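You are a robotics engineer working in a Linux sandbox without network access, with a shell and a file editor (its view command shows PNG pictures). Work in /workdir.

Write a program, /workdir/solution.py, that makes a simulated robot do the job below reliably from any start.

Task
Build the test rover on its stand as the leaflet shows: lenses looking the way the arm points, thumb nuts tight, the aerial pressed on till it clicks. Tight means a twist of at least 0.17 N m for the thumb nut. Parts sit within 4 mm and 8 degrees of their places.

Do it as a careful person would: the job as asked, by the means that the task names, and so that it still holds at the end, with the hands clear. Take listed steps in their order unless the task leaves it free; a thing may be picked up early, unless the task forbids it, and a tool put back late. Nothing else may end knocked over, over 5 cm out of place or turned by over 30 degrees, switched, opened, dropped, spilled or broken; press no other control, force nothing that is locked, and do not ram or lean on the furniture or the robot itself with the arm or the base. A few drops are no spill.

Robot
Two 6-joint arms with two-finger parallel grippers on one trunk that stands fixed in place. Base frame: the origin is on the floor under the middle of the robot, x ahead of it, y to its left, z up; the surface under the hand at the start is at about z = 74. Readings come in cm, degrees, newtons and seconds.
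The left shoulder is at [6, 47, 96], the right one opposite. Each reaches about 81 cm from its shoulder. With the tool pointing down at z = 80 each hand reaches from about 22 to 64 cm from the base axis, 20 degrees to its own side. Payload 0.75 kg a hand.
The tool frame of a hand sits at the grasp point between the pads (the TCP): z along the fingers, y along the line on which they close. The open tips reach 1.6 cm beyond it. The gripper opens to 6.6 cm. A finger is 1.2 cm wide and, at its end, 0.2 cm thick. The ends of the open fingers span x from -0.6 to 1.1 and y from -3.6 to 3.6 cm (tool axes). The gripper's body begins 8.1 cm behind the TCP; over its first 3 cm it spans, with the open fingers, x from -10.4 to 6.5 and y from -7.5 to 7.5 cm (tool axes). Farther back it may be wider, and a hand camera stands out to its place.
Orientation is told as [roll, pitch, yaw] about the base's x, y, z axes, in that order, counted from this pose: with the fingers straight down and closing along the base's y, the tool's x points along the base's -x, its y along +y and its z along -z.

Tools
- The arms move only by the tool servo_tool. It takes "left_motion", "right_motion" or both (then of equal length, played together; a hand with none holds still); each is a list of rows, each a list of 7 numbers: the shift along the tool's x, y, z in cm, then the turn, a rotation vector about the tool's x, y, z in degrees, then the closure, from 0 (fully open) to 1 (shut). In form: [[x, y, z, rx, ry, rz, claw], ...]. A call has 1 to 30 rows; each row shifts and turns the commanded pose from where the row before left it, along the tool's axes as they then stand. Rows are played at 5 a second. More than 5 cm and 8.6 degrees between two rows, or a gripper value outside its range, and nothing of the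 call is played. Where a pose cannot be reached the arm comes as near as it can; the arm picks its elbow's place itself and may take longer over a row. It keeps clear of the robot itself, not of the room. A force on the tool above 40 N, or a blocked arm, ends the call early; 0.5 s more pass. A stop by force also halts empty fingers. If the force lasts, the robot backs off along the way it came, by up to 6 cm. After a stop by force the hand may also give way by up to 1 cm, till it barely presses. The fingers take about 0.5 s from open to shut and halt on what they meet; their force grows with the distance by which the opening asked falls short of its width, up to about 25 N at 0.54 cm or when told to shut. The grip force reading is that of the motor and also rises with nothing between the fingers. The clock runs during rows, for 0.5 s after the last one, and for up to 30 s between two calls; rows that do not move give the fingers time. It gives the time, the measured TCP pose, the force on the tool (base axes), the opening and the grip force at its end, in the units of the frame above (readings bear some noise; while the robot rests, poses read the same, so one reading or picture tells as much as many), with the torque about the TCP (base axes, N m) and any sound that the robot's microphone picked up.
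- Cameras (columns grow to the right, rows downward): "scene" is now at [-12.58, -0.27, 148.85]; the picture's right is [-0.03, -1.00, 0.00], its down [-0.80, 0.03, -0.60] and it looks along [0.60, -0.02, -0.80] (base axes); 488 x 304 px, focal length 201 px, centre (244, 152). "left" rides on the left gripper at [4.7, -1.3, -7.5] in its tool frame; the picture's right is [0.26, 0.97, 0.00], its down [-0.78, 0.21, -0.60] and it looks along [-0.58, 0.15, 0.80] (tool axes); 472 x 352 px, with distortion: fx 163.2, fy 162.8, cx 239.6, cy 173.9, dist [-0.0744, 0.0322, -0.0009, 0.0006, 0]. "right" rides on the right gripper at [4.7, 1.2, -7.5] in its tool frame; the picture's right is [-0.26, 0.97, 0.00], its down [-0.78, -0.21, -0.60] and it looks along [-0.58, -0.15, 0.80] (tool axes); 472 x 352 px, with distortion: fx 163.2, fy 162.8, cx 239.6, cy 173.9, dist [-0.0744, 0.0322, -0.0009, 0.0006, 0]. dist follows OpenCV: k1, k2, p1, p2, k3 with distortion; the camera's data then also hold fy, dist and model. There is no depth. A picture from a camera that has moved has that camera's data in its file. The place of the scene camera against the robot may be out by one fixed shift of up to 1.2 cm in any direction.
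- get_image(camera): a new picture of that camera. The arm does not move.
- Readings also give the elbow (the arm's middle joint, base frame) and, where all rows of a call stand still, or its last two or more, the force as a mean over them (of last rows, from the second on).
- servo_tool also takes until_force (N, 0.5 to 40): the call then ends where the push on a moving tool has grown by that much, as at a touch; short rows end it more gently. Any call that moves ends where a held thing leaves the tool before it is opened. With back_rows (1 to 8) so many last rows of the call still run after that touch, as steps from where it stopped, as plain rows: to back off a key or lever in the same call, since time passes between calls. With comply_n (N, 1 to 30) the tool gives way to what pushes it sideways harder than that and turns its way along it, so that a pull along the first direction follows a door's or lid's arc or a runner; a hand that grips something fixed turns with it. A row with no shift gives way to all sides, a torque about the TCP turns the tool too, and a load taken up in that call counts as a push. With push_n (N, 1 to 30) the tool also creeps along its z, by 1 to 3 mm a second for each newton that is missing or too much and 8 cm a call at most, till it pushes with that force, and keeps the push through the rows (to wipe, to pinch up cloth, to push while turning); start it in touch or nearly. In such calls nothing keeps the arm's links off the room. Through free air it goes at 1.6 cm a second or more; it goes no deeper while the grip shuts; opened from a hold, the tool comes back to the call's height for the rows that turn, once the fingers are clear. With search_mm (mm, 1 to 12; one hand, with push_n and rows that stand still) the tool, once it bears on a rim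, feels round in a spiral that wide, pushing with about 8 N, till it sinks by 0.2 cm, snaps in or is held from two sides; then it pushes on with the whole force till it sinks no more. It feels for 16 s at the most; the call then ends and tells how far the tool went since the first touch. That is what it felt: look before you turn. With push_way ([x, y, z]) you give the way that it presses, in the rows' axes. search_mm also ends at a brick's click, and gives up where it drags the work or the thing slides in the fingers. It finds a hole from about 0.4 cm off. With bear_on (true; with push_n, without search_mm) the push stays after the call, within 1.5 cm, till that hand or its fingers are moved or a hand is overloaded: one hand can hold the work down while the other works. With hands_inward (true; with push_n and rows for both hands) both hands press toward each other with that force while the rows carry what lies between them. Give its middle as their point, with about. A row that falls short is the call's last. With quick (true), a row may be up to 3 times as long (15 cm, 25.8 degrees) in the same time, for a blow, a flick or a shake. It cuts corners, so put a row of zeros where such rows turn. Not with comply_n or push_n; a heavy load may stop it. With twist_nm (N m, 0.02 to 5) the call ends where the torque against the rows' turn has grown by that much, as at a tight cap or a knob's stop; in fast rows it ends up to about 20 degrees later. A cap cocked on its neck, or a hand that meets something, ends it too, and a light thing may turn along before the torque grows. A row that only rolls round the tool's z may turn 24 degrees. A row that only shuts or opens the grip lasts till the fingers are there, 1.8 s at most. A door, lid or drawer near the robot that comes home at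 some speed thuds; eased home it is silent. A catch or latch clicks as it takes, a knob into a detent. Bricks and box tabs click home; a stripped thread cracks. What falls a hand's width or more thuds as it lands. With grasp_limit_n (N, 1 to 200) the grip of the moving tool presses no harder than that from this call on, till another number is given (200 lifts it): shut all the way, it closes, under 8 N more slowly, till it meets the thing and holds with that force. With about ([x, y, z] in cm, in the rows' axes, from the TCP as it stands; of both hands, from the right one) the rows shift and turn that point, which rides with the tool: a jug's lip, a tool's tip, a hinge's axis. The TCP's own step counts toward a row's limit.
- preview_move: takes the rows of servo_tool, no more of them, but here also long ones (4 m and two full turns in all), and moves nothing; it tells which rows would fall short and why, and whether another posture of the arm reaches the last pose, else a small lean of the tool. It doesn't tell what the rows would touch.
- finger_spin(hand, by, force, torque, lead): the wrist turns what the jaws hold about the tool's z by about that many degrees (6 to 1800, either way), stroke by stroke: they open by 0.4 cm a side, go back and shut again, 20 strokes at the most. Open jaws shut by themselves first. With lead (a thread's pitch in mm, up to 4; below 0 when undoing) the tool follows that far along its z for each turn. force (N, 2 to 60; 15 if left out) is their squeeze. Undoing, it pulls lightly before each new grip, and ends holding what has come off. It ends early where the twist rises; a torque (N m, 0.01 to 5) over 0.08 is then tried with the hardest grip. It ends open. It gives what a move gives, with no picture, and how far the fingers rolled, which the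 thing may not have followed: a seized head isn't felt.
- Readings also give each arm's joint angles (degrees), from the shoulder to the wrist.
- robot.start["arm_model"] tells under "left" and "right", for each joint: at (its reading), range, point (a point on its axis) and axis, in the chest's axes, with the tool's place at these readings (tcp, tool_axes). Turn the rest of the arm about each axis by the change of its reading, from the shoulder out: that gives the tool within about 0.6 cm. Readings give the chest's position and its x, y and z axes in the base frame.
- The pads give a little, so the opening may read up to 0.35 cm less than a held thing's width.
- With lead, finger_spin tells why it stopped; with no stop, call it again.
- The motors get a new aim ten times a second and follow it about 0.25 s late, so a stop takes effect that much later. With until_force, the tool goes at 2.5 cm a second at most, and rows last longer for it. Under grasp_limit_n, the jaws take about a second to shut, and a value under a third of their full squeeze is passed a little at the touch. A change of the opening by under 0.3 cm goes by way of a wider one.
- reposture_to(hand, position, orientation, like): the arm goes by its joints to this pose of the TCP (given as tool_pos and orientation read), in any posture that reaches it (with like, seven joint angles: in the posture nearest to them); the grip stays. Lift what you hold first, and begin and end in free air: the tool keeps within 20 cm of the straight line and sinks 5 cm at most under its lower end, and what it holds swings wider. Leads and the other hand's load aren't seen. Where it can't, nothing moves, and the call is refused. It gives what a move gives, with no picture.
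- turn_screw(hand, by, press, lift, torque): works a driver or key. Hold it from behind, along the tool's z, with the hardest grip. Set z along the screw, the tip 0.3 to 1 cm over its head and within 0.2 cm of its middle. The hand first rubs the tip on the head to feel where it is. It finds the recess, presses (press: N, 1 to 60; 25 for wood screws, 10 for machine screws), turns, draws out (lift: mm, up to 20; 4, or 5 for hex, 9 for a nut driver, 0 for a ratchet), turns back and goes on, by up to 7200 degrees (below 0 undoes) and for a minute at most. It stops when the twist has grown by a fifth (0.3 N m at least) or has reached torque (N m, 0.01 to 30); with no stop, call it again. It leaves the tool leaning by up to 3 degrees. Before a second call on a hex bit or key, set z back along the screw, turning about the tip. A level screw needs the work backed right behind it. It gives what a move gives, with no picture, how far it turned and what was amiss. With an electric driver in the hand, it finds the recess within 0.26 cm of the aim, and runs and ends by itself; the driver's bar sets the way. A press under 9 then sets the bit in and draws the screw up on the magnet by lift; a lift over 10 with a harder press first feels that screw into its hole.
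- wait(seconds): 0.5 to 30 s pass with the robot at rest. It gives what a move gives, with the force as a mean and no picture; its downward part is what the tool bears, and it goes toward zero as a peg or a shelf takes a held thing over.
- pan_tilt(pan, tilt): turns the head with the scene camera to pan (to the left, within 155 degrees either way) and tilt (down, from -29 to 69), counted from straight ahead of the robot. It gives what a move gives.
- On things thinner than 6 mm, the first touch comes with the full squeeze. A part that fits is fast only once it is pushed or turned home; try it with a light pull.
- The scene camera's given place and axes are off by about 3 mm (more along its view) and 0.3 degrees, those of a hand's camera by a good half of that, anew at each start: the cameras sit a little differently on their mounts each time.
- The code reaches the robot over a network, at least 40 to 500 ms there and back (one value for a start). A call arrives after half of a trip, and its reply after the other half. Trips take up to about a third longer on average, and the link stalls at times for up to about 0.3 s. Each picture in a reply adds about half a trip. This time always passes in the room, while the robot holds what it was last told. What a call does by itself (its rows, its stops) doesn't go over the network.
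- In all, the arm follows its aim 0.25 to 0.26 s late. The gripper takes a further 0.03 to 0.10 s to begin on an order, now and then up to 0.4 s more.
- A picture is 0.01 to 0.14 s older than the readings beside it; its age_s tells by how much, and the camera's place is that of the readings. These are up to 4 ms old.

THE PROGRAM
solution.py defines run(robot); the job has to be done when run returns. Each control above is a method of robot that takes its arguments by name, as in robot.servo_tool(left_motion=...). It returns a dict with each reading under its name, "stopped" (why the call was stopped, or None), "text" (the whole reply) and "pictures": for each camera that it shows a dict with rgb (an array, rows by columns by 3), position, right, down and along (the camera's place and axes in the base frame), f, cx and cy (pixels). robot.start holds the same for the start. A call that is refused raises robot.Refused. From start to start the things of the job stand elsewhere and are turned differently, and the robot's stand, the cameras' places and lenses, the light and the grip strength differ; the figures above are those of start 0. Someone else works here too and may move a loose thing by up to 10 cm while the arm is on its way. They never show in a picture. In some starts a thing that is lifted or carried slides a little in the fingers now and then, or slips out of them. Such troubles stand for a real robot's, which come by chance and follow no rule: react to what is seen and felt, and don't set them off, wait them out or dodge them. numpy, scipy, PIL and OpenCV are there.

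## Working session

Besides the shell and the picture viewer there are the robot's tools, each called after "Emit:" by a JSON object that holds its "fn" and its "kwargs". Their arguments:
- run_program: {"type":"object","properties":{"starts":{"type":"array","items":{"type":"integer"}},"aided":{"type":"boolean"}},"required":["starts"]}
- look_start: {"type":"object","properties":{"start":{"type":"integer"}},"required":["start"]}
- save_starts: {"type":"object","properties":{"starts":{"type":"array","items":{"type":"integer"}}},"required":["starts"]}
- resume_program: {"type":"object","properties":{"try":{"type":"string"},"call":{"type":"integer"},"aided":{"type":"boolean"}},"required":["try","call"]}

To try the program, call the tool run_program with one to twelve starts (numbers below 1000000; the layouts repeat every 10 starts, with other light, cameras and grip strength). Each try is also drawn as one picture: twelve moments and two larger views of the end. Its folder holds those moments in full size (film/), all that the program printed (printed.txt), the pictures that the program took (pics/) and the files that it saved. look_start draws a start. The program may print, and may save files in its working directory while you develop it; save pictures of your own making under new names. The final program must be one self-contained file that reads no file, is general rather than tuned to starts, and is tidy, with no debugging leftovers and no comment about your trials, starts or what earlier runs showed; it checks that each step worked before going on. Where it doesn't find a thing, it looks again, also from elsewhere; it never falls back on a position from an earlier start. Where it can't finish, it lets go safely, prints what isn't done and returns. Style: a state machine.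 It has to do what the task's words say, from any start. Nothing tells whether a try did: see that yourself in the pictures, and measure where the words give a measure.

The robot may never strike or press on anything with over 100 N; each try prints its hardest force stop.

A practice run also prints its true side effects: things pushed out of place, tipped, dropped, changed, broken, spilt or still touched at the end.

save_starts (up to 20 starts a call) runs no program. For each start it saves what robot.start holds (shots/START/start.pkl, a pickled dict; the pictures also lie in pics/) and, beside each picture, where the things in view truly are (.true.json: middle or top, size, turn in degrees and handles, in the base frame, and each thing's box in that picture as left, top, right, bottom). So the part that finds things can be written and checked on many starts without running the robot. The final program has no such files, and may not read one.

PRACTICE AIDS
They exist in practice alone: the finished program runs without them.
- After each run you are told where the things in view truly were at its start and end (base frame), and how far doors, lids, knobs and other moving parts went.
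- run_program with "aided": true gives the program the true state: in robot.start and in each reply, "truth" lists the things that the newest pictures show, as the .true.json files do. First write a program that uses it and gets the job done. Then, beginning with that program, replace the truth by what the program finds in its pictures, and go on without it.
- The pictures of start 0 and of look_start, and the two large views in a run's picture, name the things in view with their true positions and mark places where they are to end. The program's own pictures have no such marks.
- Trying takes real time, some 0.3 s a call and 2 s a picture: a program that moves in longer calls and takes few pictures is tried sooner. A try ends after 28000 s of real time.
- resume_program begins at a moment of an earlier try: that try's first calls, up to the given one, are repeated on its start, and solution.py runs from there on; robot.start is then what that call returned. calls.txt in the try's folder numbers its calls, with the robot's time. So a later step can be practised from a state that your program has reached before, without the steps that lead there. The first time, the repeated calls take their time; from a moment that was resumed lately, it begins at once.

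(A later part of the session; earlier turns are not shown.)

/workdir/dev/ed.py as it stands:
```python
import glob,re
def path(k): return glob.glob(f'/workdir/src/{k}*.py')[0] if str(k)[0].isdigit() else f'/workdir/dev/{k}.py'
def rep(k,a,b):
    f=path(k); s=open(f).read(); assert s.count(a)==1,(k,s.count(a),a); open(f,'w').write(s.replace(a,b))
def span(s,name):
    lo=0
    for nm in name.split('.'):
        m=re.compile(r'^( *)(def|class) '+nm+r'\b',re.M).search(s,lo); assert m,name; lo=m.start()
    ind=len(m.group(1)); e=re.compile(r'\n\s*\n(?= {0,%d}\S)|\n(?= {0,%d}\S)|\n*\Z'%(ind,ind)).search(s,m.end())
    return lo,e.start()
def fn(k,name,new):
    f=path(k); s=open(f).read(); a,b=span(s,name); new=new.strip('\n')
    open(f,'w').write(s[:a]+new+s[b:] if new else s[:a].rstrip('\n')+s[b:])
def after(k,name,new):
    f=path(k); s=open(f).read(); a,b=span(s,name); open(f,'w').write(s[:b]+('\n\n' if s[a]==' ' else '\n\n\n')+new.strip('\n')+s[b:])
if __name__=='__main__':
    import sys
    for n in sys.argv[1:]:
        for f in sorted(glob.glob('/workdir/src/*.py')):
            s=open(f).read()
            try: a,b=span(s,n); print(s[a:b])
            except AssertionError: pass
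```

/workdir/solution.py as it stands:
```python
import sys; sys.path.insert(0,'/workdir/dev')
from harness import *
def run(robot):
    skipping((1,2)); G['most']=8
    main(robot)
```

Emit:
{"fn": "run_program", "kwargs": {"starts": [0,4,9], "aided": true}}

```text
start 0: the program ran to its end; ended at 1078 s after 553 calls; force stops 0; side effects: rover mast on the floor; rover nut0 is still touched; picture: runs/027_start0/film.png
truly, at the start (base frame, cm): rover chassis middle [41.9, 15.0, 78.1], turned -90.0 degrees; wheel leg middle [66.8, 22.6, 79.9], turned -7.0 degrees; wheel leg middle [56.8, 15.7, 80.4], turned -90.0 degrees; wheel leg middle [50.5, 5.3, 78.9], turned -174.0 degrees; wheel leg middle [53.5, 33.0, 78.8], turned -22.0 degrees; wheel leg middle [63.2, 15.7, 80.4], turned 90.0 degrees; wheel leg middle [63.2, 7.7, 80.4], turned 90.0 degrees; rover battery middle [44.5, -26.9, 76.5], turned -56.0 degrees; rover computer middle [38.3, -52.0, 76.5], turned 82.0 degrees; rover deck middle [60.5, -50.3, 76.3], turned -90.0 degrees; solar wing middle [47.3, -40.8, 76.7], turned -90.0 degrees; solar wing middle [47.3, -55.3, 76.7], turned -90.0 degrees; camera mast middle [39.0, -0.3, 80.8], turned -90.0 degrees; camera head middle [34.1, -10.0, 76.7], turned 167.0 degrees; dish aerial middle [32.3, -20.4, 76.3], turned -112.0 degrees; coring arm middle [35.8, -32.2, 75.9], turned 116.0 degrees
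truly, at the end (base frame, cm): rover chassis middle [55.6, -17.5, 82.6], turned -91.0 degrees; wheel leg middle [66.7, 22.6, 79.9], turned -7.0 degrees; wheel leg middle [56.8, 15.7, 80.4], turned -90.0 degrees; wheel leg middle [47.2, 3.3, 77.4], turned 23.0 degrees; wheel leg middle [53.5, 33.0, 78.8], turned -22.0 degrees; wheel leg middle [63.2, 7.7, 80.4], turned 90.0 degrees; rover battery middle [37.9, -60.2, 76.5], turned 0.0 degrees; rover computer middle [38.3, -52.0, 76.5], turned 82.0 degrees; rover deck middle [55.7, -16.9, 85.3], turned -90.0 degrees; solar wing middle [47.3, -40.8, 76.7], turned -90.0 degrees; solar wing middle [47.3, -55.3, 76.7], turned -90.0 degrees; camera head middle [34.1, -10.2, 76.7], turned 168.0 degrees; dish aerial middle [32.3, -20.4, 76.3], turned -112.0 degrees; coring arm middle [55.4, -30.5, 83.2], turned -1.0 degrees; thumb nut middle [38.2, -1.4, 97.6], turned -11.0 degrees; rover kit board middle [51.0, -16.8, 78.6], turned -90.0 degrees

start 4: the program ran to its end; ended at 1358 s after 694 calls; force stops 7, the hardest at 42 N; side effects: rover whip is still touched; picture: runs/027_start4/film.png
truly, at the start (base frame, cm): rover chassis middle [44.9, 9.4, 78.1], turned -85.0 degrees; wheel leg middle [56.8, 13.7, 80.4], turned -90.0 degrees; wheel leg middle [56.8, 5.7, 80.4], turned -90.0 degrees; wheel leg middle [56.8, -2.3, 80.4], turned -90.0 degrees; wheel leg middle [57.2, 22.1, 78.8], turned -93.0 degrees; wheel leg middle [63.2, 5.7, 80.4], turned 90.0 degrees; wheel leg middle [63.2, -2.3, 80.4], turned 90.0 degrees; rover battery middle [36.0, -62.0, 76.5], turned 19.0 degrees; rover computer middle [44.8, -25.7, 76.5], turned 4.0 degrees; rover deck middle [60.5, -60.3, 76.3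], turned -90.0 degrees; solar wing middle [47.0, -56.7, 76.4], turned -112.0 degrees; solar wing middle [38.1, -74.3, 75.2], turned -88.0 degrees; camera mast middle [39.0, -10.3, 80.8], turned -90.0 degrees; camera head middle [45.6, -18.5, 76.7], turned 145.0 degrees; dish aerial middle [33.0, -39.2, 76.3], turned -4.0 degrees; coring arm middle [47.2, -38.9, 75.9], turned 153.0 degrees
truly, at the end (base frame, cm): rover chassis middle [55.3, -27.6, 82.6], turned -90.0 degrees; wheel leg middle [56.8, 13.7, 80.4], turned -90.0 degrees; wheel leg middle [56.8, 5.7, 80.4], turned -90.0 degrees; wheel leg middle [56.8, -2.3, 80.4], turned -90.0 degrees; wheel leg middle [57.2, 22.1, 78.8], turned -93.0 degrees; wheel leg middle [63.1, 5.7, 80.4], turned 90.0 degrees; wheel leg middle [63.1, -2.3, 80.4], turned 90.0 degrees; rover battery middle [36.0, -62.0, 76.5], turned 19.0 degrees; rover computer middle [44.8, -25.7, 76.5], turned 4.0 degrees; rover deck middle [55.2, -27.1, 85.3], turned -89.0 degrees; solar wing middle [46.8, -27.2, 85.8], turned -89.0 degrees; solar wing middle [63.6, -27.0, 85.8], turned 91.0 degrees; camera mast middle [39.0, -10.3, 80.8], turned -90.0 degrees; camera head middle [38.0, -48.3, 76.7], turned 90.0 degrees; dish aerial middle [58.2, -22.5, 86.7], turned -84.0 degrees; coring arm middle [55.4, -40.7, 83.2], turned 0.0 degrees

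start 9: the program ran to its end; ended at 1495 s after 728 calls; force stops 1, the hardest at 41 N; side effects: rover whip is still touched; rover whip does not stay where it was left; picture: runs/027_start9/film.png
truly, at the start (base frame, cm): rover chassis middle [39.8, 28.6, 78.1], turned -110.0 degrees; wheel leg middle [56.8, 33.7, 80.4], turned -90.0 degrees; wheel leg middle [56.8, 25.7, 80.4], turned -90.0 degrees; wheel leg middle [56.8, 17.7, 80.4], turned -90.0 degrees; wheel leg middle [63.2, 33.7, 80.4], turned 90.0 degrees; wheel leg middle [63.2, 25.7, 80.4], turned 90.0 degrees; wheel leg middle [55.9, 42.0, 78.8], turned -107.0 degrees; rover battery middle [37.9, -51.1, 76.5], turned -42.0 degrees; rover computer middle [33.2, -34.1, 76.3], turned 19.0 degrees; rover deck middle [60.5, -40.3, 76.3], turned -90.0 degrees; solar wing middle [47.3, -30.8, 76.7], turned -90.0 degrees; solar wing middle [47.3, -45.3, 76.7], turned -90.0 degrees; camera mast middle [39.0, 9.7, 80.8], turned -90.0 degrees; camera head middle [45.5, -1.2, 76.7], turned -28.0 degrees; dish aerial middle [32.0, 6.6, 76.3], turned -12.0 degrees; coring arm middle [33.9, -17.7, 76.6], turned -13.0 degrees
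truly, at the end (base frame, cm): rover chassis middle [55.7, -7.6, 82.6], turned -92.0 degrees; wheel leg middle [56.9, 33.7, 80.4], turned -90.0 degrees; wheel leg middle [56.9, 25.7, 80.4], turned -90.0 degrees; wheel leg middle [56.9, 17.7, 80.4], turned -90.0 degrees; wheel leg middle [63.3, 33.7, 80.4], turned 90.0 degrees; wheel leg middle [63.3, 25.7, 80.4], turned 90.0 degrees; wheel leg middle [55.9, 42.0, 78.8], turned -107.0 degrees; rover battery middle [38.0, -51.1, 76.5], turned -42.0 degrees; rover computer middle [32.8, -34.2, 76.2], turned 13.0 degrees; rover deck middle [55.9, -7.0, 85.3], turned -92.0 degrees; solar wing middle [47.4, -6.7, 85.8], turned -92.0 degrees; solar wing middle [64.3, -7.2, 85.8], turned 88.0 degrees; camera mast middle [39.1, 9.7, 80.8], turned -90.0 degrees; camera head middle [38.3, 4.7, 76.7], turned -30.0 degrees; dish aerial middle [59.0, -2.6, 86.7], turned -60.0 degrees; coring arm middle [55.4, -20.6, 83.2], turned -2.0 degrees
```

```bash
cd /workdir/dev; for s in 0 4 9; do ./sm 027s$s 0 9999 "NUT at|PICK|RAKE"; echo; done
```

```text
39 PICK battery aside (-.44, -.48)
65 PICK thumb nut aside (-.44, -.48)
93 PICK chassis (-.44, -.48)
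117 SEATED? chassis [.1 .3 -0. .06 0. -.04]
124 PICK coring arm (10.53, 0)
173 in_hand True [-.7 30.2 2.7 -.34 -.05 .18] [.5 .66 .21 .38 .25]
174 TROUBLE it has turned in the fingers in ['fit', 'lower', 'watch']
221 SEATED? coring arm [2.3 -1. -.1 -.01 .06 .2]
231 PICK deck (0, 0)
254 SEATED? deck [-.5 .1 -.3 .14 -.02 .04]
259 PICK mast rake (-8.6, 0)
271 RAKE mast rake (-8.6, 0)
282 RAKE mast rake (-8.6, 0)
295 RAKE mast rake (-8.6, 0)
308 RAKE mast rake (-8.6, 0)
357 TEXT ['heard: thud']
367 TROUBLE the part is not where it was in ['inspect']
371 PICK thumb nut (8.6, 0)
397 SEATED? thumb nut [.2 .1 -0. -.02 -.02 .45]
489 NUT at [-.03 .02 .09] 3324 0 True
497 PICK thumb nut (-8.6, 0)
502 TROUBLE the part is not where it was in ['pick', 'take']
509 PICK thumb nut (-8.6, 0)
520 in_hand True [-3.3 26.2 -1.6 -.21 -.13 -.35] [.6 .54 .59 .56 .44]
521 TROUBLE it has turned in the fingers in ['pick', 'watch']
529 TROUBLE the part is not where it was in ['hand_over', 'take']
535 TROUBLE the part is not where it was in ['hand_over', 'take']
541 TROUBLE the part is not where it was in ['hand_over', 'take']
547 TROUBLE the part is not where it was in ['hand_over', 'take']
553 TROUBLE the part is not where it was in ['hand_over', 'take']
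553 END cpu 122
  File "/workdir/dev/rover.py", line 1968, in run
    DEV_TROUBLE(trouble)  # DEV
    ~~~~~~~~~~~^^^^^^^^^
  File "/workdir/dev/harness.py", line 108, in tr
    if G['tr']>G.get('most',99): raise SystemError
                                 ^^^^^^^^^^^^^^^^^
SystemError

31 PICK camera head aside (-.44, -.48)
57 PICK thumb nut aside (-.44, -.48)
89 PICK chassis (-.44, -.48)
114 SEATED? chassis [-0. 0. -.1 .02 -.06 .04]
121 PICK coring arm (10.53, 0)
174 SEATED? coring arm [3.7 -1.8 .6 -.06 .06 .2]
178 PICK deck (0, 0)
203 SEATED? deck [-.1 .2 -0. -.11 0. -0.]
208 PICK thumb nut (-8.6, 0)
234 SEATED? thumb nut [.3 -.9 0. -.06 -.03 .52]
328 NUT at [-.02 .05 0.] 3318 0 True
336 PICK thumb nut (8.6, 0)
358 SEATED? thumb nut [.2 -.2 -0. -.02 .03 .42]
448 NUT at [.02 .06 -.09] 3312 0 True
454 PICK solar wing (0, 5.38)
478 SEATED? solar wing [.3 3.5 .2 .04 -.03 .09]
484 PICK solar wing (0, -5.38)
507 SEATED? solar wing [-.3 -4.4 0. -.07 .01 .14]
511 PICK dish (-4.5, 3.02)
532 SEATED? dish [-.2 -.3 -0. -.02 -.03 -.23]
532 PICK red aerial (-4.5, -3.4)
553 TEXT ['heard: snap']
562 TEXT ['heard: pop']
562 TROUBLE stopped in row 3 (right hand): the force on the tool passed its limit at 40 N (the readings are from after the stop); the commanded pose i
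578 TEXT ['heard: snap']
583 TEXT ['heard: pop']
583 TROUBLE stopped in row 3 (right hand): the force on the tool passed its limit at 41 N (the readings are from after the stop); the commanded pose i
599 TEXT ['heard: snap']
600 TEXT ['heard: pop']
605 TROUBLE stopped in row 3 (right hand): the force on the tool passed its limit at 40 N (the readings are from after the stop); the commanded pose i
621 TEXT ['heard: snap']
622 TEXT ['heard: pop']
624 TEXT ['heard: snap']
627 TEXT ['heard: pop']
627 TROUBLE stopped in row 3 (right hand): the force on the tool passed its limit at 41 N (the readings are from after the stop); the commanded pose i
643 TEXT ['heard: snap']
644 TEXT ['heard: pop']
648 TROUBLE stopped in row 3 (right hand): the force on the tool passed its limit at 41 N (the readings are from after the stop); the commanded pose i
662 TEXT ['heard: snap']
663 TEXT ['heard: pop']
668 TROUBLE stopped in row 3 (right hand): the force on the tool passed its limit at 40 N (the readings are from after the stop); the commanded pose i
683 TEXT ['heard: snap']
684 TEXT ['heard: pop']
689 TROUBLE stopped in row 3 (right hand): the force on the tool passed its limit at 42 N (the readings are from after the stop); the commanded pose i
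691 in_hand True [-3.9 -83.3 -3.2 1.29 -.02 1.07] [.69 .29 .32 .43 .22]
692 TROUBLE it has turned in the fingers in ['recover', 'watch']
693 in_hand True [-.6 .8 -4.5 .37 .01 -.73] [.5 .56 .17 .2 .43]
694 TROUBLE no way to bring it there in ['plan']
694 END cpu 105
  File "/workdir/dev/rover.py", line 1968, in run
    DEV_TROUBLE(trouble)  # DEV
    ~~~~~~~~~~~^^^^^^^^^
  File "/workdir/dev/harness.py", line 108, in tr
    if G['tr']>G.get('most',99): raise SystemError
                                 ^^^^^^^^^^^^^^^^^
SystemError

31 PICK chassis (-.44, -.48)
56 SEATED? chassis [-.1 -.1 -.1 -.1 .11 .04]
61 PICK coring arm (10.53, 0)
91 SEATED? coring arm [2.2 -.4 .1 .01 .01 .13]
102 PICK deck (0, 0)
126 SEATED? deck [.2 .1 -0. .09 -.04 .08]
136 PICK thumb nut (8.6, 0)
158 PICK thumb nut (8.6, 0)
185 SEATED? thumb nut [-.6 1. 0. -.05 -.05 .54]
273 NUT at [-.02 -.03 0.] 2664 3 True
280 PICK thumb nut (-8.6, 0)
304 SEATED? thumb nut [-.3 -.4 -0. .05 .1 .52]
395 TROUBLE something is in the way in ['tighten', 'stroke', 'settle']
403 TROUBLE the nut was not seen in ['tighten']
487 TROUBLE something is in the way in ['tighten', 'stroke', 'settle']
509 NUT at [.01 .09 .06] 30 3 True
509 PICK solar wing (0, 5.38)
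571 SEATED? solar wing [.2 3.2 .1 .05 -0. .09]
571 PICK solar wing (0, -5.38)
595 SEATED? solar wing [.1 -3.7 -.2 -.07 .03 .11]
601 PICK dish (-4.5, 3.02)
637 SEATED? dish [-.6 -.4 0. .02 -.04 -.12]
637 PICK red aerial (-4.5, -3.4)
658 in_hand True [-1.8 4.1 -1.2 -.05 .07 -.39] [.24 .86 .23 .27 .21]
661 TEXT ['heard: snap']
667 TEXT ['heard: pop']
667 TROUBLE stopped in row 3 (right hand): the force on the tool passed its limit at 41 N (the readings are from after the stop); the commanded pose i
669 in_hand True [.7 -5.3 0. -.09 .04 .41] [.7 .51 .08 .07 .15]
684 TEXT ['heard: snap']
691 TEXT ['heard: pop']
691 TROUBLE it does not click in ['click']
701 TROUBLE something is in the way in ['fit', 'lower', 'settle']
710 TROUBLE something is in the way in ['fit', 'lower', 'settle']
719 TROUBLE something is in the way in ['fit', 'lower', 'settle']
728 TROUBLE something is in the way in ['fit', 'lower', 'settle']
728 END cpu 75
  File "/workdir/dev/rover.py", line 1968, in run
    DEV_TROUBLE(trouble)  # DEV
    ~~~~~~~~~~~^^^^^^^^^
  File "/workdir/dev/harness.py", line 108, in tr
    if G['tr']>G.get('most',99): raise SystemError
                                 ^^^^^^^^^^^^^^^^^
SystemError
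```

```bash
cd /workdir/dev; ./lg 027s4 511 563 170; echo; ./lg 027s9 637 668 150
```

```text
511 look 114 right .82 cam .2 .14
511 admit dish [-23. -13. 1.1] .96 est-true [.01 -.15 -.19] yaw -126/-4 tilt 4/0
511 PLAN dish (-4.5, 3.02)
511 route 2.7 (0.1s) [('right', 5.0, 'SEAT', 'tilt 15')]
511 PICK dish (-4.5, 3.02)
512 travel right [8 13 120 9 63 37] dq [.26 .2 -.07 -.47 -.03 .34]
513 look 115 right .91 cam .3 .14 1.00/69 moved [1.9 -1. 0. .04 .06 -.02] est-true [.05 -.09 -.21] yaw -126/-4 tilt 1/0
514 slide r err [-.4 .4 .1 -.17 .05 -.14] F[2 1 2] M[-.05 .02 -.03] 
515 look 116 right .86 cam .1 .03 .94/71 moved [.6 -.9 -3.6 .02 .01 .02] est-true [.07 -.08 -.2] yaw -129/-4 tilt 1/0
516 slide r err [.1 -.1 -.1 .04 -.09 .07] F[0 0 2] M[-.04 -.02 -.04] 
516 settle r err [.1 -.1 -.1 .04 -.09 .07] F[0 0 2] M[-.04 -.02 -.04] 
518 slide r err [.3 -.4 .3 .09 .08 .25] F[0 0 -3] M[.06 -.08 .06] 
519 look 117 right .85 cam .1 .05 .98/42 moved [-.1 -.3 0. -.03 .04 .18] est-true [.08 -.03 -.1] yaw -129/-4 tilt 2/1
519 PLAN dish (-4.5, 3.02)
519 route .3 (0.1s) [('right', 4.49, 'SEAT', 'tilt 15')]
519 FIT dish (-4.5, 3.02)
520 travel right [21 42 51 11 78 137] dq [.08 .51 .2 .05 -.15 .13]
521 look 118 right .89 cam .1 .07 1.00/42 moved [1. -.8 .1 .03 .05 -.07] est-true [.03 .06 -.12] yaw 150/-84 tilt 1/1
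522 slide r err [.3 -0. -.4 .05 -.06 .13] F[-8 -4 -1] M[.01 .06 .07] seat[.3 -0. -0. .05 -.05 2.93]
523 look 119 right .90 cam .1 .02 1.00/43 moved [.4 -.3 0. .02 .01 .01] est-true [.13 .05 -.14] yaw 150/-85 tilt 1/0
524 slide r err [-.1 -.5 .4 -0. .06 .12] F[1 1 3] M[-.03 .08 .02] seat[-.1 -.5 0. .01 .06 1.87]
524 settle r err [-.1 -.5 .4 .04 .06 .12] F[1 1 3] M[-.03 .08 .02] seat[-.1 -.5 0. .01 .06 1.87]
525 slide r err [.1 0. -.1 -.03 -.01 .02] F[3 2 2] M[-.05 -.02 .01] seat[.1 0. -0. -.03 -0. .72]
526 slide r err [.1 -.3 .3 -.08 -.04 .07] F[3 1 4] M[-.04 .01 -.08] seat[.1 -.3 0. -.06 -.03 -.13]
527 press 2 F[-5 -2 5] M[.12 -.21 -.01] seat[.2 -.1 -0. -.07 -.05 -.12]
528 look 120 right .89 cam .0 .04 1.00/41 moved [.3 -.4 .1 .06 0. .03] est-true [.05 .01 -.08] yaw 151/-84 tilt 0/0
528 CHECK dish (-4.5, 3.02)
531 slide r err [-.5 .8 .2 -.15 -.21 -.61] F[1 1 -3] M[-.01 -.06 .06] seat[.7 -.3 -0. -.06 -.04 -.1]
532 look 121 right .89 cam .1 .08 1.01/70 moved [-.6 -.1 -.1 0. -.01 -.07] est-true [.06 -0. -.15] yaw 151/-84 tilt 0/0
532 SEATED? dish [-.2 -.3 -0. -.02 -.03 -.23]
532 CHOOSE dish (-4.5, 3.02)
532 PLAN red aerial (-4.5, -3.4)
532 route 2.4 (0.7s) [('right', 1.55, 'SEAT', 'tilt 15')]
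532 PICK red aerial (-4.5, -3.4)
534 travel right [9 14 120 22 49 82] dq [-.02 -.27 -.52 -.34 .5 .46]
535 look 122 right .85 cam .3 .06 1.01/15 moved [-0. -0. 0. -.03 -.03 0.] 
536 slide r err [.4 -.4 0. .07 -.01 -.09] F[1 0 2] M[-.04 .08 .01] 
537 look 123 right .89 cam .2 .04 .95/24 moved [-.2 -.1 0. -.02 -0. -0.] 
538 slide r err [.2 -.2 .1 .12 .1 .17] F[-3 0 2] M[.01 .1 -.03] 
538 settle r err [.2 -.2 .1 .12 .1 .17] F[-3 0 2] M[.01 .1 -.03] 
540 slide r err [0. -.1 -.1 .16 .04 .08] F[0 0 -3] M[-.01 -.09 .04] 
541 look 124 right .79 cam .2 .04 .93/4 moved [-0. .1 0. .01 -.03 .02] 
541 in_hand False [0. 0. 0. 0. 0. 0.] [.61 .5 .4 .27 .58]
541 PLAN red aerial (-4.5, -3.4)
541 route .3 (0.4s) [('right', 1.47, 'SEAT', 'tilt 15')]
541 FIT red aerial (-4.5, -3.4)
543 travel right [33 33 73 -13 71 -115] dq [.33 -.53 1.32 -.11 -.59 .43]
544 look 125 right .88 cam .1 .05 .68/1 moved [0. -0. .1 .01 .03 -.04] 
544 in_hand False [0. 0. 0. 0. 0. 0.] [.49 .3 0. 0. .4]
545 slide r err [-.3 .5 -.1 -.1 -.03 -.24] F[-7 -4 -1] M[-.04 .07 .03] seat[-.3 .5 -0. -.1 -.03 2.06]
546 look 126 right .87 cam .0 .04 .76/4 moved [-0. -0. 0. -.01 .02 .02] 
546 in_hand False [0. 0. 0. 0. 0. 0.] [.45 .41 0. 0. .62]
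547 slide r err [.1 .1 -.3 -.09 .01 .03] F[-1 -1 1] M[-.02 .11 0.] seat[.1 .1 -0. -.09 .01 1.28]
550 settle r err [.3 -.1 .1 .07 .16 .07] F[1 0 3] M[0. .08 .05] seat[.3 -.1 0. .07 .15 1.32]
551 slide r err [-0. -.1 -.1 .02 0. .13] F[0 1 3] M[0. .12 -.01] seat[-0. -.1 0. .03 -0. .33]
552 slide r err [-.1 -0. -.2 -.03 .02 .2] F[-4 -2 2] M[-.04 -.03 -.04] seat[-.1 -0. 0. -.03 .02 .2]
553 TEXT ['heard: snap']
553 press 2 F[-1 1 4] M[.07 -.14 .02] seat[0. -.2 -0. -0. .02 .1]
554 look 127 right .85 cam .1 .03 .83/3 moved [-0. -0. -0. -.01 .03 -0.] 
554 in_hand False [0. 0. 0. 0. 0. 0.] [.3 .52 0. 0. .62]
554 CLICK red aerial (-4.5, -3.4)
555 press 4 F[1 2 11] M[-.02 .04 0.] seat[-.2 -.2 0. .04 .02 .09]
556 press 4 F[2 3 17] M[.01 -.03 .02] seat[-.1 -.3 -0. .05 .02 .07]
557 press 4 F[5 4 16] M[-.06 -.18 .07] seat[-.5 .1 0. -.03 .05 -.61]
558 press 4 F[6 3 19] M[-.04 -.18 -.04] seat[-.5 .3 0. -.09 .04 -.85]
559 press 4 F[2 1 24] M[.15 -.42 .16] seat[-.5 .3 0. -.09 .02 -.85]
560 press 4 F[8 4 31] M[-.03 -.27 .09] seat[-.5 .3 0. -.09 .01 -.84]
561 press 4 F[1 1 35] M[.14 -.48 .1] seat[-.5 .3 0. -.09 0. -.84]
562 STOPPED stopped in row 3 (right hand): the force on the tool passed its limit at 40 N (the readings are from after the stop); the commanded pose is now the measured o
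562 TEXT ['heard: pop']
562 TROUBLE stopped in row 3 (right hand): the force on the tool passed its limit at 40 N (the readings are from after the stop); the commanded pose is now the measured o
562 RECOVER red aerial (-4.5, -3.4)

637 look 114 right .87 cam .2 .07 1.00/64 moved [1.2 -1. -0. -.05 -.06 -.02] est-true [-.1 .02 -.05] yaw 88/-60 tilt 1/0
637 SEATED? dish [-.6 -.4 0. .02 -.04 -.12]
637 CHOOSE dish (-4.5, 3.02)
637 PLAN red aerial (-4.5, -3.4)
637 route 3.5 (0.6s) [('right', 1.55, 'SEAT', 'tilt 30')]
637 PICK red aerial (-4.5, -3.4)
640 travel right [61 28 104 -40 49 -76] dq [-.17 -.81 .08 -.32 -.04 .97]
641 look 115 right .83 cam 2.1 .54 .92/26 moved [.3 -.3 .1 .02 .04 -0.] 
642 slide r err [0. -.3 -.2 -.05 .17 .02] F[0 0 3] M[-.08 .04 0.] 
643 look 116 right .90 cam .2 .03 .92/28 moved [0. -.4 -.1 .01 .01 -.01] 
644 slide r err [.2 -0. .1 .16 .07 .07] F[-3 -4 3] M[-.1 .04 -.04] 
644 settle r err [.2 -0. .1 .16 .07 .07] F[-3 -4 3] M[-.1 .04 -.04] 
646 slide r err [-.2 .1 .5 -.04 -.02 -.25] F[0 2 -4] M[.04 -.03 .02] 
647 look 117 right .76 cam .3 .03 1.01/5 moved [-.6 1.3 .2 -.02 .1 .03] 
647 PLAN red aerial (-4.5, -3.4)
647 route .8 (0.1s) [('right', 1.48, 'SEAT', 'tilt 31')]
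647 FIT red aerial (-4.5, -3.4)
649 travel right [38 46 53 23 56 137] dq [-.48 .02 -.2 .1 .4 -.13]
650 look 118 right .86 cam .4 .14 .11/7 moved [.3 .3 .1 -.04 -.11 .03] 
650 in_hand False [0. 0. 0. 0. 0. 0.] [.4 .49 .29 .15 .59]
651 slide r err [-0. -.1 .2 -.01 .05 .02] F[1 0 2] M[-.03 .11 -.01] seat[-0. -.1 0. -.01 .05 2.32]
652 look 119 right .89 cam .1 .03 .57/5 moved [0. 0. -.1 .02 -0. .01] 
652 in_hand False [0. 0. 0. 0. 0. 0.] [.41 .31 .16 .2 .63]
653 slide r err [-0. -.3 -0. -.06 -.02 .18] F[1 1 2] M[-.1 .08 -.02] seat[-0. -.3 0. -.06 -.02 1.43]
653 settle r err [-0. -.3 -0. -.04 -.02 .18] F[1 1 2] M[-.1 .08 -.02] seat[-0. -.3 0. -.06 -.02 1.43]
654 slide r err [.4 -.4 -.1 .05 .11 .68] F[-1 -3 5] M[-.12 .1 .03] seat[.4 -.4 -0. .06 .12 .88]
655 wiggle (0.3,) F[1 1 2] M[-.09 .03 .04] seat[.1 0. 0. .02 .04 .19]
656 slide r err [.2 0. -.2 .04 .06 .16] F[4 1 3] M[-.14 .13 .07] seat[.2 0. 0. .04 .07 .16]
657 press 2 F[4 2 4] M[0. .12 0.] seat[.2 -.1 0. -.01 .08 .11]
658 look 120 right .82 cam .1 .03 .23/5 moved [0. 0. 0. .02 -0. .01] 
658 in_hand True [-1.8 4.1 -1.2 -.05 .07 -.39] [.24 .86 .23 .27 .21]
659 look 121 right .84 cam .0 .01 1.02/17 moved [1. .5 -.4 .01 .04 .13] 
659 CLICK red aerial (-4.5, -3.4)
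660 press 4 F[-4 -4 7] M[.12 -.12 -.02] seat[-2.3 3.7 -.1 -.22 .28 -.13]
661 TEXT ['heard: snap']
661 press 4 F[5 3 14] M[.05 -.01 .01] seat[-2.2 3.6 -.1 -.2 .24 -.17]
662 press 4 F[-4 -4 18] M[.21 -.28 .02] seat[-2.3 3.7 -.1 -.23 .2 -.2]
663 press 4 F[6 3 24] M[.02 .1 0.] seat[-2.3 3.7 -.1 -.22 .22 -.26]
664 press 4 F[6 5 27] M[-.09 -.06 -.02] seat[-2.4 3.7 -.1 -.29 .14 -.7]
665 press 4 F[-2 0 30] M[.24 -.42 -.17] seat[-2.5 3.7 -.1 -.3 .12 -.72]
666 press 4 F[-2 0 34] M[.37 -.57 -.11] seat[-2.6 3.7 -.1 -.3 .12 -.74]
667 STOPPED stopped in row 3 (right hand): the force on the tool passed its limit at 41 N (the readings are from after the stop); the commanded pose i
667 TEXT ['heard: pop']
667 TROUBLE stopped in row 3 (right hand): the force on the tool passed its limit at 41 N (the readings are from after the stop); the commanded pose i
667 RECOVER red aerial (-4.5, -3.4)
```

View /workdir/runs/027_start0/film.png

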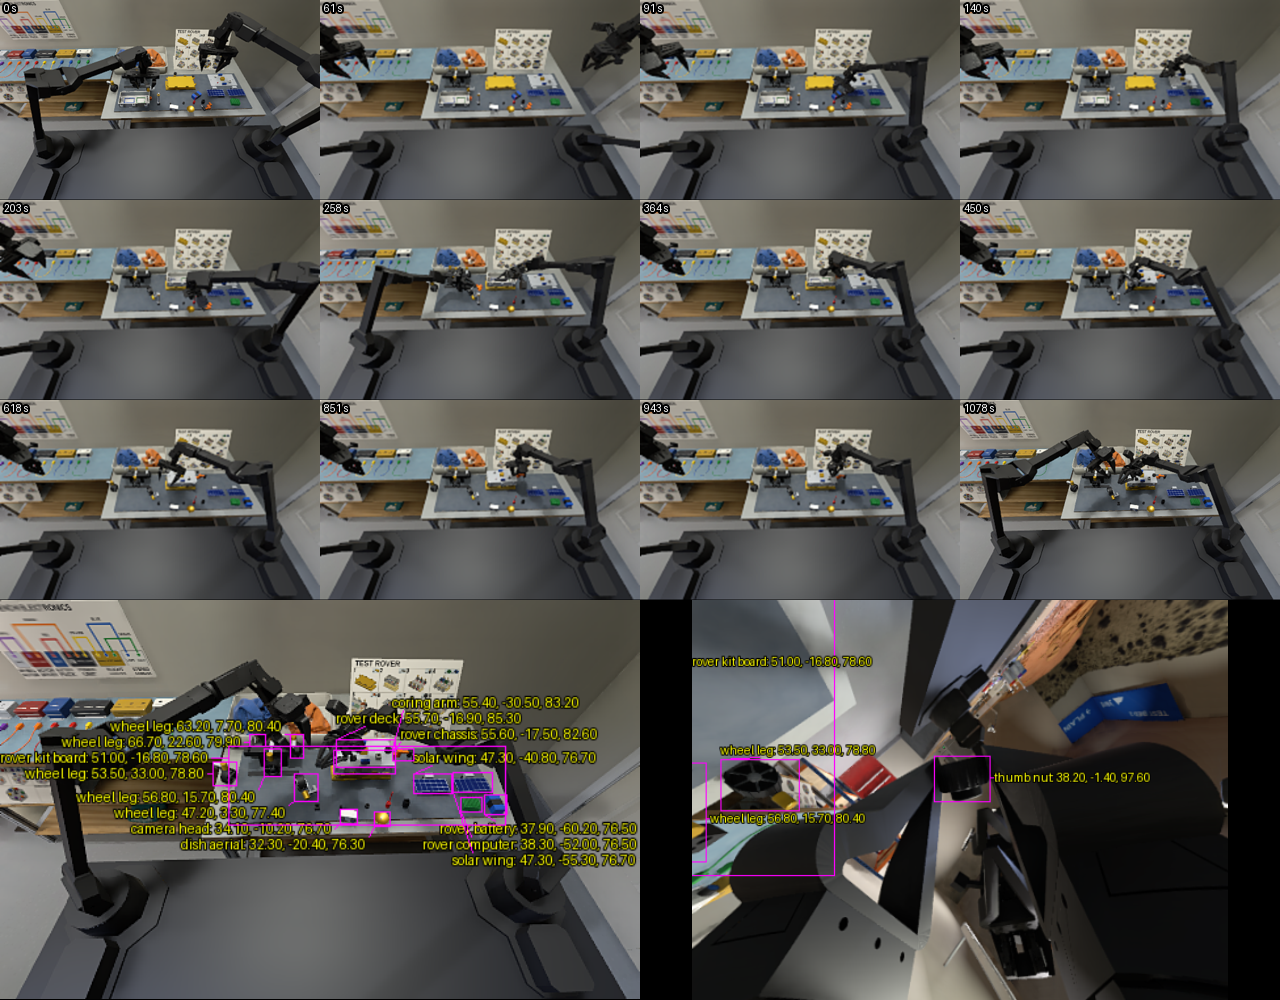

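```bash
cd /workdir/dev; ./lg 027s0 254 282 150; echo ...;  ./lg 027s0 282 320 150 | grep -E "admit|route"; ./lg 027s0 320 360 150
```

```text
254 look 87 right .83 cam .1 .04 .94/280 moved [.1 .2 0. -0. -.05 .01] est-true [.03 .03 .02] yaw -90/-90 tilt 0/0
254 SEATED? deck [-.5 .1 -.3 .14 -.02 .04]
254 CHOOSE deck (0, 0)
254 INSPECT thumb nut (-8.6, 0)
255 travel right [26 54 36 3 72 34] dq [-.03 -1. .91 .28 -.72 -.24]
257 look 88 right .92 cam .3 .01
258 travel right [23 47 49 7 60 -146] dq [.1 .82 -.37 -.06 .3 .03]
259 look 89 right .85 cam .2 .02
259 admit thumb nut [12. 2. .9] .95 est-true [.06 .08 -.03] yaw -180/74 tilt 0/0
259 PLAN thumb nut (-8.6, 0)
259 route inf (0.3s) []
259 PLAN mast rake (-8.6, 0)
259 route 6.7 (0.1s) [('right', 1.8, 'SEAT', 'tilt 45')]
259 PICK mast rake (-8.6, 0)
262 travel right [37 54 45 38 91 77] dq [-.14 -1.43 1.44 -.23 -.17 -.29]
263 look 90 right .88 cam .2 .14 .76/58 moved [.2 .5 -0. .01 .05 -0.] est-true [.05 .05 .01] yaw -1/-90 tilt 0/0
264 slide r err [-.3 .2 -0. .09 -.31 -.62] F[1 0 3] M[-.13 0. -.02] 
265 look 91 right .87 cam .3 .17 .80/64 moved [.2 .6 .3 -.04 .02 0.] est-true [.02 .07 .01] yaw -1/-90 tilt 1/0
266 slide r err [-.5 .3 .2 -.21 -.11 -.27] F[1 1 2] M[-.06 .02 .1] 
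268 settle r err [-.3 .1 -.2 .1 -.31 -.33] F[-1 -1 2] M[-.05 .05 .05] 
270 slide r err [-.7 1. -.1 -.25 -.23 -.69] F[-1 -1 -4] M[.1 -.05 -.01] 
271 look 92 right .91 cam .1 .05 .82/5 moved [2.5 1.7 -.7 -.06 .08 .13] est-true [-.19 .06 .1] yaw -2/-90 tilt 4/0
271 in_hand False [0. 0. 0. 0. 0. 0.] [.33 .08 .29 .3 .53]
271 PLAN mast rake (-8.6, 0)
271 route 2.0 (0.0s) [('right', 1.66, 'SEAT', 'tilt 42')]
271 RAKE mast rake (-8.6, 0)
272 travel right [29 56 35 8 52 157] dq [.08 .92 -1.57 .56 .78 .28]
273 look 93 right .78 cam .4 .13 .82/7 moved [.9 -.5 -.8 .02 -.07 -.11] est-true [.1 .31 .01] yaw -93/179 tilt 1/4
273 in_hand False [0. 0. 0. 0. 0. 0.] [.13 0. 0. 0. .4]
274 slide r err [.2 .2 -.2 -.19 -.11 -0.] F[1 1 2] M[-.07 .07 -.01] 
275 look 94 right .78 cam .1 .06 .80/8 moved [-.1 -.9 1. .08 .03 -.02] est-true [.19 .27 .02] yaw -91/180 tilt 1/5
275 in_hand False [0. 0. 0. 0. 0. 0.] [.38 .12 0. 0. .45]
276 slide r err [-.3 .7 -.1 -.18 -.14 -.4] F[-5 -3 2] M[-.11 .03 .06] 
277 slide r err [-.3 .2 -0. .08 .09 -.6] F[12 5 -3] M[-.01 .06 -.02] 
278 slide r err [-.1 .3 .3 -.03 -.23 -.11] F[0 0 -4] M[.03 -.08 .05] 
279 travel right [21 50 42 4 72 49] dq [.2 -.42 -.31 -.42 -.12 .52]
280 look 95 right .93 cam .2 .08 .66/10 moved [-.9 -.5 -.5 -.06 -.03 .11] est-true [-.33 .19 -.01] yaw 13/-91 tilt 48/53
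281 travel right [24 42 57 -2 62 32] dq [-.08 .17 .41 .28 .12 .01]
282 look 96 right .90 cam .1 .08 .71/8 moved [-.2 -.2 -.1 .08 -.04 .06] est-true [-.28 .03 -.08] yaw 43/-76 tilt 57/61
282 admit thumb nut [14. .7 -.2] .80 est-true [.45 .09 -.46] yaw 101/90 tilt 0/90
282 PLAN mast rake (-8.6, 0)
282 route 7.7 (0.0s) [('right', 1.66, 'SEAT', 'tilt 41')]
282 RAKE mast rake (-8.6, 0)
...
282 admit thumb nut [14. .7 -.2] .80 est-true [.45 .09 -.46] yaw 101/90 tilt 0/90
282 route 7.7 (0.0s) [('right', 1.66, 'SEAT', 'tilt 41')]
295 admit thumb nut [13.8 -6.1 -.2] .81 est-true [.15 .03 -.46] yaw 13/91 tilt 7/90
295 route 3.2 (0.0s) [('right', 1.66, 'SEAT', 'tilt 39')]
308 admit thumb nut [13.7 -12.2 -.2] .96 est-true [-.03 .08 -.54] yaw 93/-89 tilt 89/90
308 route 3.3 (0.0s) [('right', 1.66, 'SEAT', 'tilt 38')]
320 travel right [-1 45 55 25 66 144] dq [.11 -.13 -.37 -.11 -.02 .19]
321 look 111 right .80 cam .1 .08 .82/7 moved [-0. -.3 -.1 -.01 .07 .01] est-true [.28 .32 -.22] yaw -107/165 tilt 21/22
321 admit thumb nut [14.2 -16.7 -.1] .72 est-true [.24 .05 -.44] yaw -3/101 tilt 0/90
321 PLAN mast rake (-8.6, 0)
321 route 8.6 (0.3s) [('right', 1.66, 'REST', 'tilt 38'), ('right', 1.4, 'SEAT', 'tilt 30')]
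321 SET_DOWN mast rake (-8.6, 0)
322 travel right [43 51 48 31 86 81] dq [-.01 -.56 1.24 -.18 -.16 -.36]
323 look 112 right .81 cam .1 .02 .84/7 moved [-.1 -.1 -.2 -.03 -0. -.03] est-true [-.33 .15 -.14] yaw -0/-91 tilt 1/5
323 in_hand False [0. 0. 0. 0. 0. 0.] [.41 .58 .32 .31 .63]
324 slide r err [.1 -.6 -.1 .09 .06 -.04] F[-1 0 2] M[-.1 0. 0.] 
325 look 113 right .86 cam .1 .03 .84/7 moved [.7 .2 .7 0. .04 -.01] est-true [-.35 .24 -.13] yaw 1/-91 tilt 1/5
325 in_hand False [0. 0. 0. 0. 0. 0.] [.46 .52 .5 .5 .62]
326 slide r err [-.3 .1 .1 -.08 -.08 -.07] F[0 -1 2] M[-.04 -.07 .08] 
329 settle r err [-.1 0. .2 -.11 -.08 -.17] F[2 1 2] M[-.13 .02 0.] 
330 slide r err [.3 .7 .1 -.27 .11 .48] F[-2 -2 6] M[-.09 .1 .04] 
331 wiggle (0.3,) F[0 0 8] M[-.05 .25 .07] 
332 slide r err [-.8 .9 .3 -.25 -.01 -.47] F[5 5 -2] M[.04 .11 .03] 
333 look 114 right .86 cam .5 .11 .85/8 moved [-.7 -.9 .1 -.02 -.03 -.1] est-true [-.52 .46 -.38] yaw 0/-91 tilt 1/9
334 slide r err [-.2 .4 .3 -.31 -.01 -.03] F[1 2 2] M[-.13 .02 -.04] 
335 look 115 right .87 cam .3 .04 .77/7 moved [-.4 .3 -.1 .03 .01 .04] est-true [-.42 .41 -.25] yaw 0/-91 tilt 1/7
335 in_hand False [0. 0. 0. 0. 0. 0.] [.42 .43 .41 .41 .62]
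336 slide r err [-.1 .2 .2 -.07 -.07 .03] F[2 2 2] M[-.06 .03 -.02] 
339 settle r err [0. .1 -.1 -.04 -.04 -.15] F[0 1 2] M[-.05 -.01 -.06] 
340 slide r err [.4 .7 -.2 -.13 .09 .37] F[-3 -2 6] M[-.05 .03 -.07] 
341 wiggle (0.3,) F[2 3 8] M[-.1 .22 .05] 
342 slide r err [1.5 .5 -0. -.21 .45 1.29] F[4 3 12] M[-.08 .28 0.] 
343 press 2 F[-2 0 16] M[-.01 .26 0.] 
344 wiggle (0.4,) F[-3 0 12] M[.14 .31 -.02] 
345 look 116 right .86 cam .2 .04 .53/10 moved [-1.9 -2.5 -.6 .01 -.04 .1] est-true [-.76 .79 -.55] yaw 0/-91 tilt 2/13
345 in_hand False [0. 0. 0. 0. 0. 0.] [.4 .44 .55 .55 .51]
346 slide r err [-.8 .8 .5 -.28 -.02 -.76] F[-1 0 -4] M[.01 -.13 .06] 
347 look 117 right .78 cam .1 .03 .54/9 moved [-.7 -.8 -.7 .07 -.03 .08] est-true [-.68 .81 -.56] yaw -0/-91 tilt 1/12
347 in_hand False [0. 0. 0. 0. 0. 0.] [.16 .38 .27 .39 .37]
348 slide r err [-.7 .8 .3 -.24 -.04 -.4] F[-2 -2 1] M[-.04 -.06 -.09] 
349 look 118 right .85 cam .1 .03 .69/8 moved [-.8 -.7 -.4 .06 -.12 .01] est-true [-.66 .64 -.48] yaw -0/-90 tilt 1/11
349 in_hand False [0. 0. 0. 0. 0. 0.] [.38 .51 .27 .2 .56]
350 slide r err [-.1 .2 -.1 .06 -.05 -.03] F[-5 -4 1] M[-.05 -.04 -.06] 
350 settle r err [-.1 .2 -.1 .02 -.07 -.02] F[-5 -4 1] M[-.05 -.04 -.06] 
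351 slide r err [.5 -.4 .1 .02 -.03 .28] F[2 3 2] M[-.12 .04 -.02] 
352 slide r err [.9 -1. .2 .2 .05 .39] F[-4 -4 1] M[-.07 .02 0.] 
353 press 2 F[-2 -4 2] M[.03 .06 .04] 
354 look 119 right .87 cam .2 .05 .78/9 moved [-.7 -.4 -0. .01 -.03 .01] est-true [-.64 .65 -.41] yaw 0/-90 tilt 1/11
354 in_hand False [0. 0. 0. 0. 0. 0.] [.19 .31 .46 .51 .55]
357 TEXT ['heard: thud']
357 slide r err [0. -.4 -.1 -.04 -.02 -.01] F[-2 -1 -4] M[.13 -.04 0.] 
358 look 120 right .75 cam .2 .12 .28/59 moved [-.7 1.1 -.2 -.06 -.09 -.02] est-true [2.6 10.35 79.77] yaw -0/-133 tilt 1/90
358 INSPECT mast rake (-8.6, 0)
359 travel right [45 39 54 14 84 54] dq [-.15 .01 .17 .62 .12 -.25]
```

```bash
cd /workdir; ls runs/026_start0 runs/026_start0/pics | head -40; ls -t dev/*.py | head -12; ls -t tmp dev/tmp 2>/dev/null | head; cat dev/see.py
```

```text
runs/026_start0:
calls.txt
film
film.png
g0.pkl
g1.pkl
g2.pkl
g3.pkl
g4.pkl
g5.pkl
g6.pkl
g7.pkl
g8.pkl
moves.pkl
p001.pkl
p002.pkl
pics
printed.txt
solution.py

runs/026_start0/pics:
000_left.json
000_left.png
000_right.json
000_right.png
000_scene.json
000_scene.png
002_left.json
002_left.png
004_right.json
004_right.png
014_left.json
014_left.png
016_left.json
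016_left.png
019_left.json
019_left.png
021_left.json
021_left.png
024_left.json
dev/rover.py
dev/dry.py
dev/harness.py
dev/dbg.py
dev/top.py
dev/sf.py
dev/ck.py
dev/mv.py
dev/tf.py
dev/build.py
dev/t1.py
dev/see.py
tmp:
b.png
poses.pkl
models_bak2.py
col.pkl
sol_full.py
poses_bak1.pkl
models_bak1.py
pri.pkl
poses0.pkl
# see.py run ids... [c=half] [d=0] [S=scale] [n=cols] [N=size] [at=x,y,z] [top=rows]
from dv import *
KINDS={k.name:k for k in vars(rover).copy().values() if isinstance(k,Kind)}
def rundir(r): return r if '/' in r else sorted(glob.glob('/workdir/runs/*start'+r[1:]) if r[0]=='s' else glob.glob('/workdir/runs/'+r+'*'))[-1]
W=World([])
def pic(run,i):
    d=load('%s/p%03d.pkl'%(run,i)); v=View(d['pic'],d['pose']); v.open=np.unpackbits(d['open']).reshape(v.open.shape); v.d=d
    return v,[Part(KINDS[p[0]],p[1]) for p in d['parts']]
if __name__=='__main__':
    o=dict(a.split('=') for a in sys.argv if '=' in a); a=[a for a in sys.argv[1:] if '=' not in a]; run=rundir(a[0]); ims=[]
    for i in a[1:]:
        if ':' in i: r,i=i.split(':'); run=rundir(r)
        v,parts=pic(run,int(i)); f=v.d['focus']; crop=None
        if 'c' in o: crop=(eval(o['at']) if 'at' in o else carry(parts[f].pose,eval(o['lp'])) if 'lp' in o else parts[f].centre,float(o['c']),int(o.get('N',400)))
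        S=float(o.get('S',1.5)) if not crop else min(8,crop[2]/(2*crop[1]*v.focal/abs(v.project(np.array(crop[0],float))[1])))
        im=overlay(v,W.fixed+parts,S=S,crop=crop,dots=o.get('d')!='0')
        if not crop: im=im[:int(S*int(o.get('top',260)))].copy()
        ims.append(lab(im,i))
    sheet(ims,min(len(ims),int(o.get('n',4 if 'c' in o else 2))))
```

```bash
cd /workdir/dev; cat dv.py; cat ../runs/026_start0/solution.py; cat ../src/10_geometry.py | grep -E "^def |\"\"\"" | head -40; ./py ed.py clearance
```

```text
import sys,glob,pickle,json,time; sys.path.insert(0,'/workdir/dev')
import build
from rover import *
import rover
if os.path.exists("/workdir/tmp/a.png") and "runs" not in os.getcwd(): os.remove("/workdir/tmp/a.png")
np.set_printoptions(precision=2,suppress=True,linewidth=200)
R0=np.diag([-1.,1.,-1.])
def load(f): return pickle.load(open(f,'rb'))
def sheet(ims,cols,out='/workdir/tmp/a.png'):
    H=max(i.shape[0] for i in ims);W=max(i.shape[1] for i in ims)
    ims=[cv2.copyMakeBorder(i,0,H-i.shape[0],0,W-i.shape[1],0) for i in ims]
    while len(ims)%cols: ims.append(np.zeros_like(ims[0]))
    cv2.imwrite(out,np.vstack([np.hstack(ims[i:i+cols]) for i in range(0,len(ims),cols)]))
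def lab(im,t): cv2.putText(im,str(t),(5,18),0,0.55,(0,255,255),1); return im
def gam(im,g=0.75): return (255*(im/255.)**g).astype(np.uint8)
def campose(p):
    U,_,V=np.linalg.svd(np.array([p['right'],p['down'],p['along']]).T); return frame(U@V,p['position'])
def toolpose(r,h): return frame(Rotation.from_euler('xyz',r[h+'_orientation'],degrees=True).as_matrix()@R0,r[h+'_tool_pos'])
def truth_of(s):
    seen={}
    for c in ['scene','left','right']:
        for t in json.load(open(f'/workdir/shots/{s%10}/pics/000_{c}.true.json'))['things']: seen[(t['name'],tuple(t['centre']))]=t
    return list(seen.values())
def bench_of(s):
    d=[t for t in truth_of(s) if t['name']=='rover deck'][0]['centre']; return shift(d[0]-4.5,d[1]+34,75)
KIND={'rover chassis':'chassis','wheel leg':'leg','rover battery':'battery','rover computer':'computer','rover deck':'deck','solar wing':'wing','camera mast':'mast','camera head':'head','dish aerial':'dish','coring arm':'arm'}
def overlay(view,bodies,scenery=(),S=2,crop=None,dots=True):
    im=cv2.resize(gam(view.rgb[:,:,::-1]),None,fx=S,fy=S,interpolation=cv2.INTER_CUBIC)
    if bodies and dots:
        c=Contour(view,bodies,scenery,3,spacing=2); 
        if len(c.pixels):
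            c.match(0*c.contrast,0.8)
            for p,w in zip((c.pixels+.5)*S-.5,c.support): cv2.circle(im,tuple(np.rint(p*8).astype(int)),6,(0,255,0) if w>.5 else (255,0,255),-1,cv2.LINE_AA,3)
    if crop is not None:
        p,d=view.project(np.array(crop[0],float)); h=crop[1]*view.focal/d*S; p=(p+.5)*S; N=crop[2]
        im=cv2.warpAffine(im,np.array([[N/2/h,0,N/2-p[0]*N/2/h],[0,N/2/h,N/2-p[1]*N/2/h]]),(N,N))
    return im

def match(c,blur):
    P,m,pull=c.gearing(); e,w=c.match(m,blur); return P,e,w,pull
import sys; sys.path.insert(0,'/workdir/dev')
from harness import *
def test(b):
    by_truth(b); l,r=b.world.arms; m=b.mover
    m.park(l); m.park(r)
    p=np.array([-14,6,28.])
    T=shift(*p)@turn(EZ,80)@turn(EY,120)
    qs=[r.solve(T@turn(EZ,a)) for a in (0,90,180,270)]
    say(np.round(qs))
    c=carry(T,np.array([0,0,-9.]))
    C=frame(Rotation.random(20000,random_state=1).as_matrix(),c)@shift(z=-24)@turn(EX,-18); q=l.solve(C@inverse(l.mount)); d=unit(C[:,:3,3]-c)
    cost=strain(q)+10*abs(d@T[:3,2])+3*(1-d[:,2])
    m.travel(r,qs[0]); m.open(r,3.5)
    for i in np.argsort(cost)[:300]:
        if np.isfinite(cost[i]) and clearance(b.world.obstacles(),*l.balls(q[i],6.6),3)>1.5:
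            say(d[i],d[i]@T[:3,2],cost[i]); m.travel(l,q[i]); break
    for a in (-160,-120,-80,-40,0,40,80,120,160):
        m.trace(r,[np.linspace(r.joints,np.r_[qs[0][:5],a],10)])
        pic=b.robot.get_image(camera='left')['pictures']['left']; l.read_picture(pic)
        pickle.dump(dict(pic=pic,cam=l.frames(l.joints)[2],tool=r.tool,width=r.width),open('g%d.pkl'%((a+160)//40),'wb'))
    return b.report
def run(robot): main(robot,test)
"""Builds the test rover on its stand.
"""
def unit(v):
def frame(rotation=np.eye(3), position=(0, 0, 0)):
    """A 4 x 4 pose, or a stack of them."""
def shift(x=0, y=0, z=0):
def rotation_by(vectors):
def turn(axis, degrees):
def inverse(pose):
def carry(pose, points):
    """Points moved by a pose; a stack of poses gives a stack of point sets."""
def screw(twist, pivot=np.zeros(3)):
    """The motion that turns by twist[:3] (radians) about the pivot and shifts by twist[3:]."""
def twist_between(start, end, pivot):
    """The twist about the pivot that takes one pose to another."""
def angle_between(a, b):
def upright(direction):
    """The shortest turn that brings a direction straight up."""
def spaced(points, count):
    """The indices of so many points that lie far from each other."""
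def skew(v):
def spread(degrees, cm):
    """The covariance of a twist with these standard deviations."""
def clearance(bodies, centres, radii, enough):
    """The least gap between the bodies and a set of balls, for each set in a stack of them."""
    points = centres.reshape(-1, 3)
    radii = np.broadcast_to(radii, centres.shape[:-1]).ravel()
    gaps, spots = np.full(len(points), float(enough)), np.ascontiguousarray(points.T, np.float32)
    reach = (radii + enough).astype(np.float32)
    for body in bodies:
        half = abs(body.pose[:3, :3]) @ (body.shape.high - body.shape.middle)
        outside = abs(spots - np.float32(body.centre)[:, None]) - np.float32(half)[:, None]
        near = np.flatnonzero(outside.max(0) < reach)
        for some in np.split(near, range(4000, len(near), 4000)) if len(near) else ():
            distances = body.shape.distances(carry(inverse(body.pose), points[some])).min(0)
            gaps[some] = np.minimum(gaps[some], distances - radii[some])
    return gaps.reshape(centres.shape[:-1]).min(-1)
```

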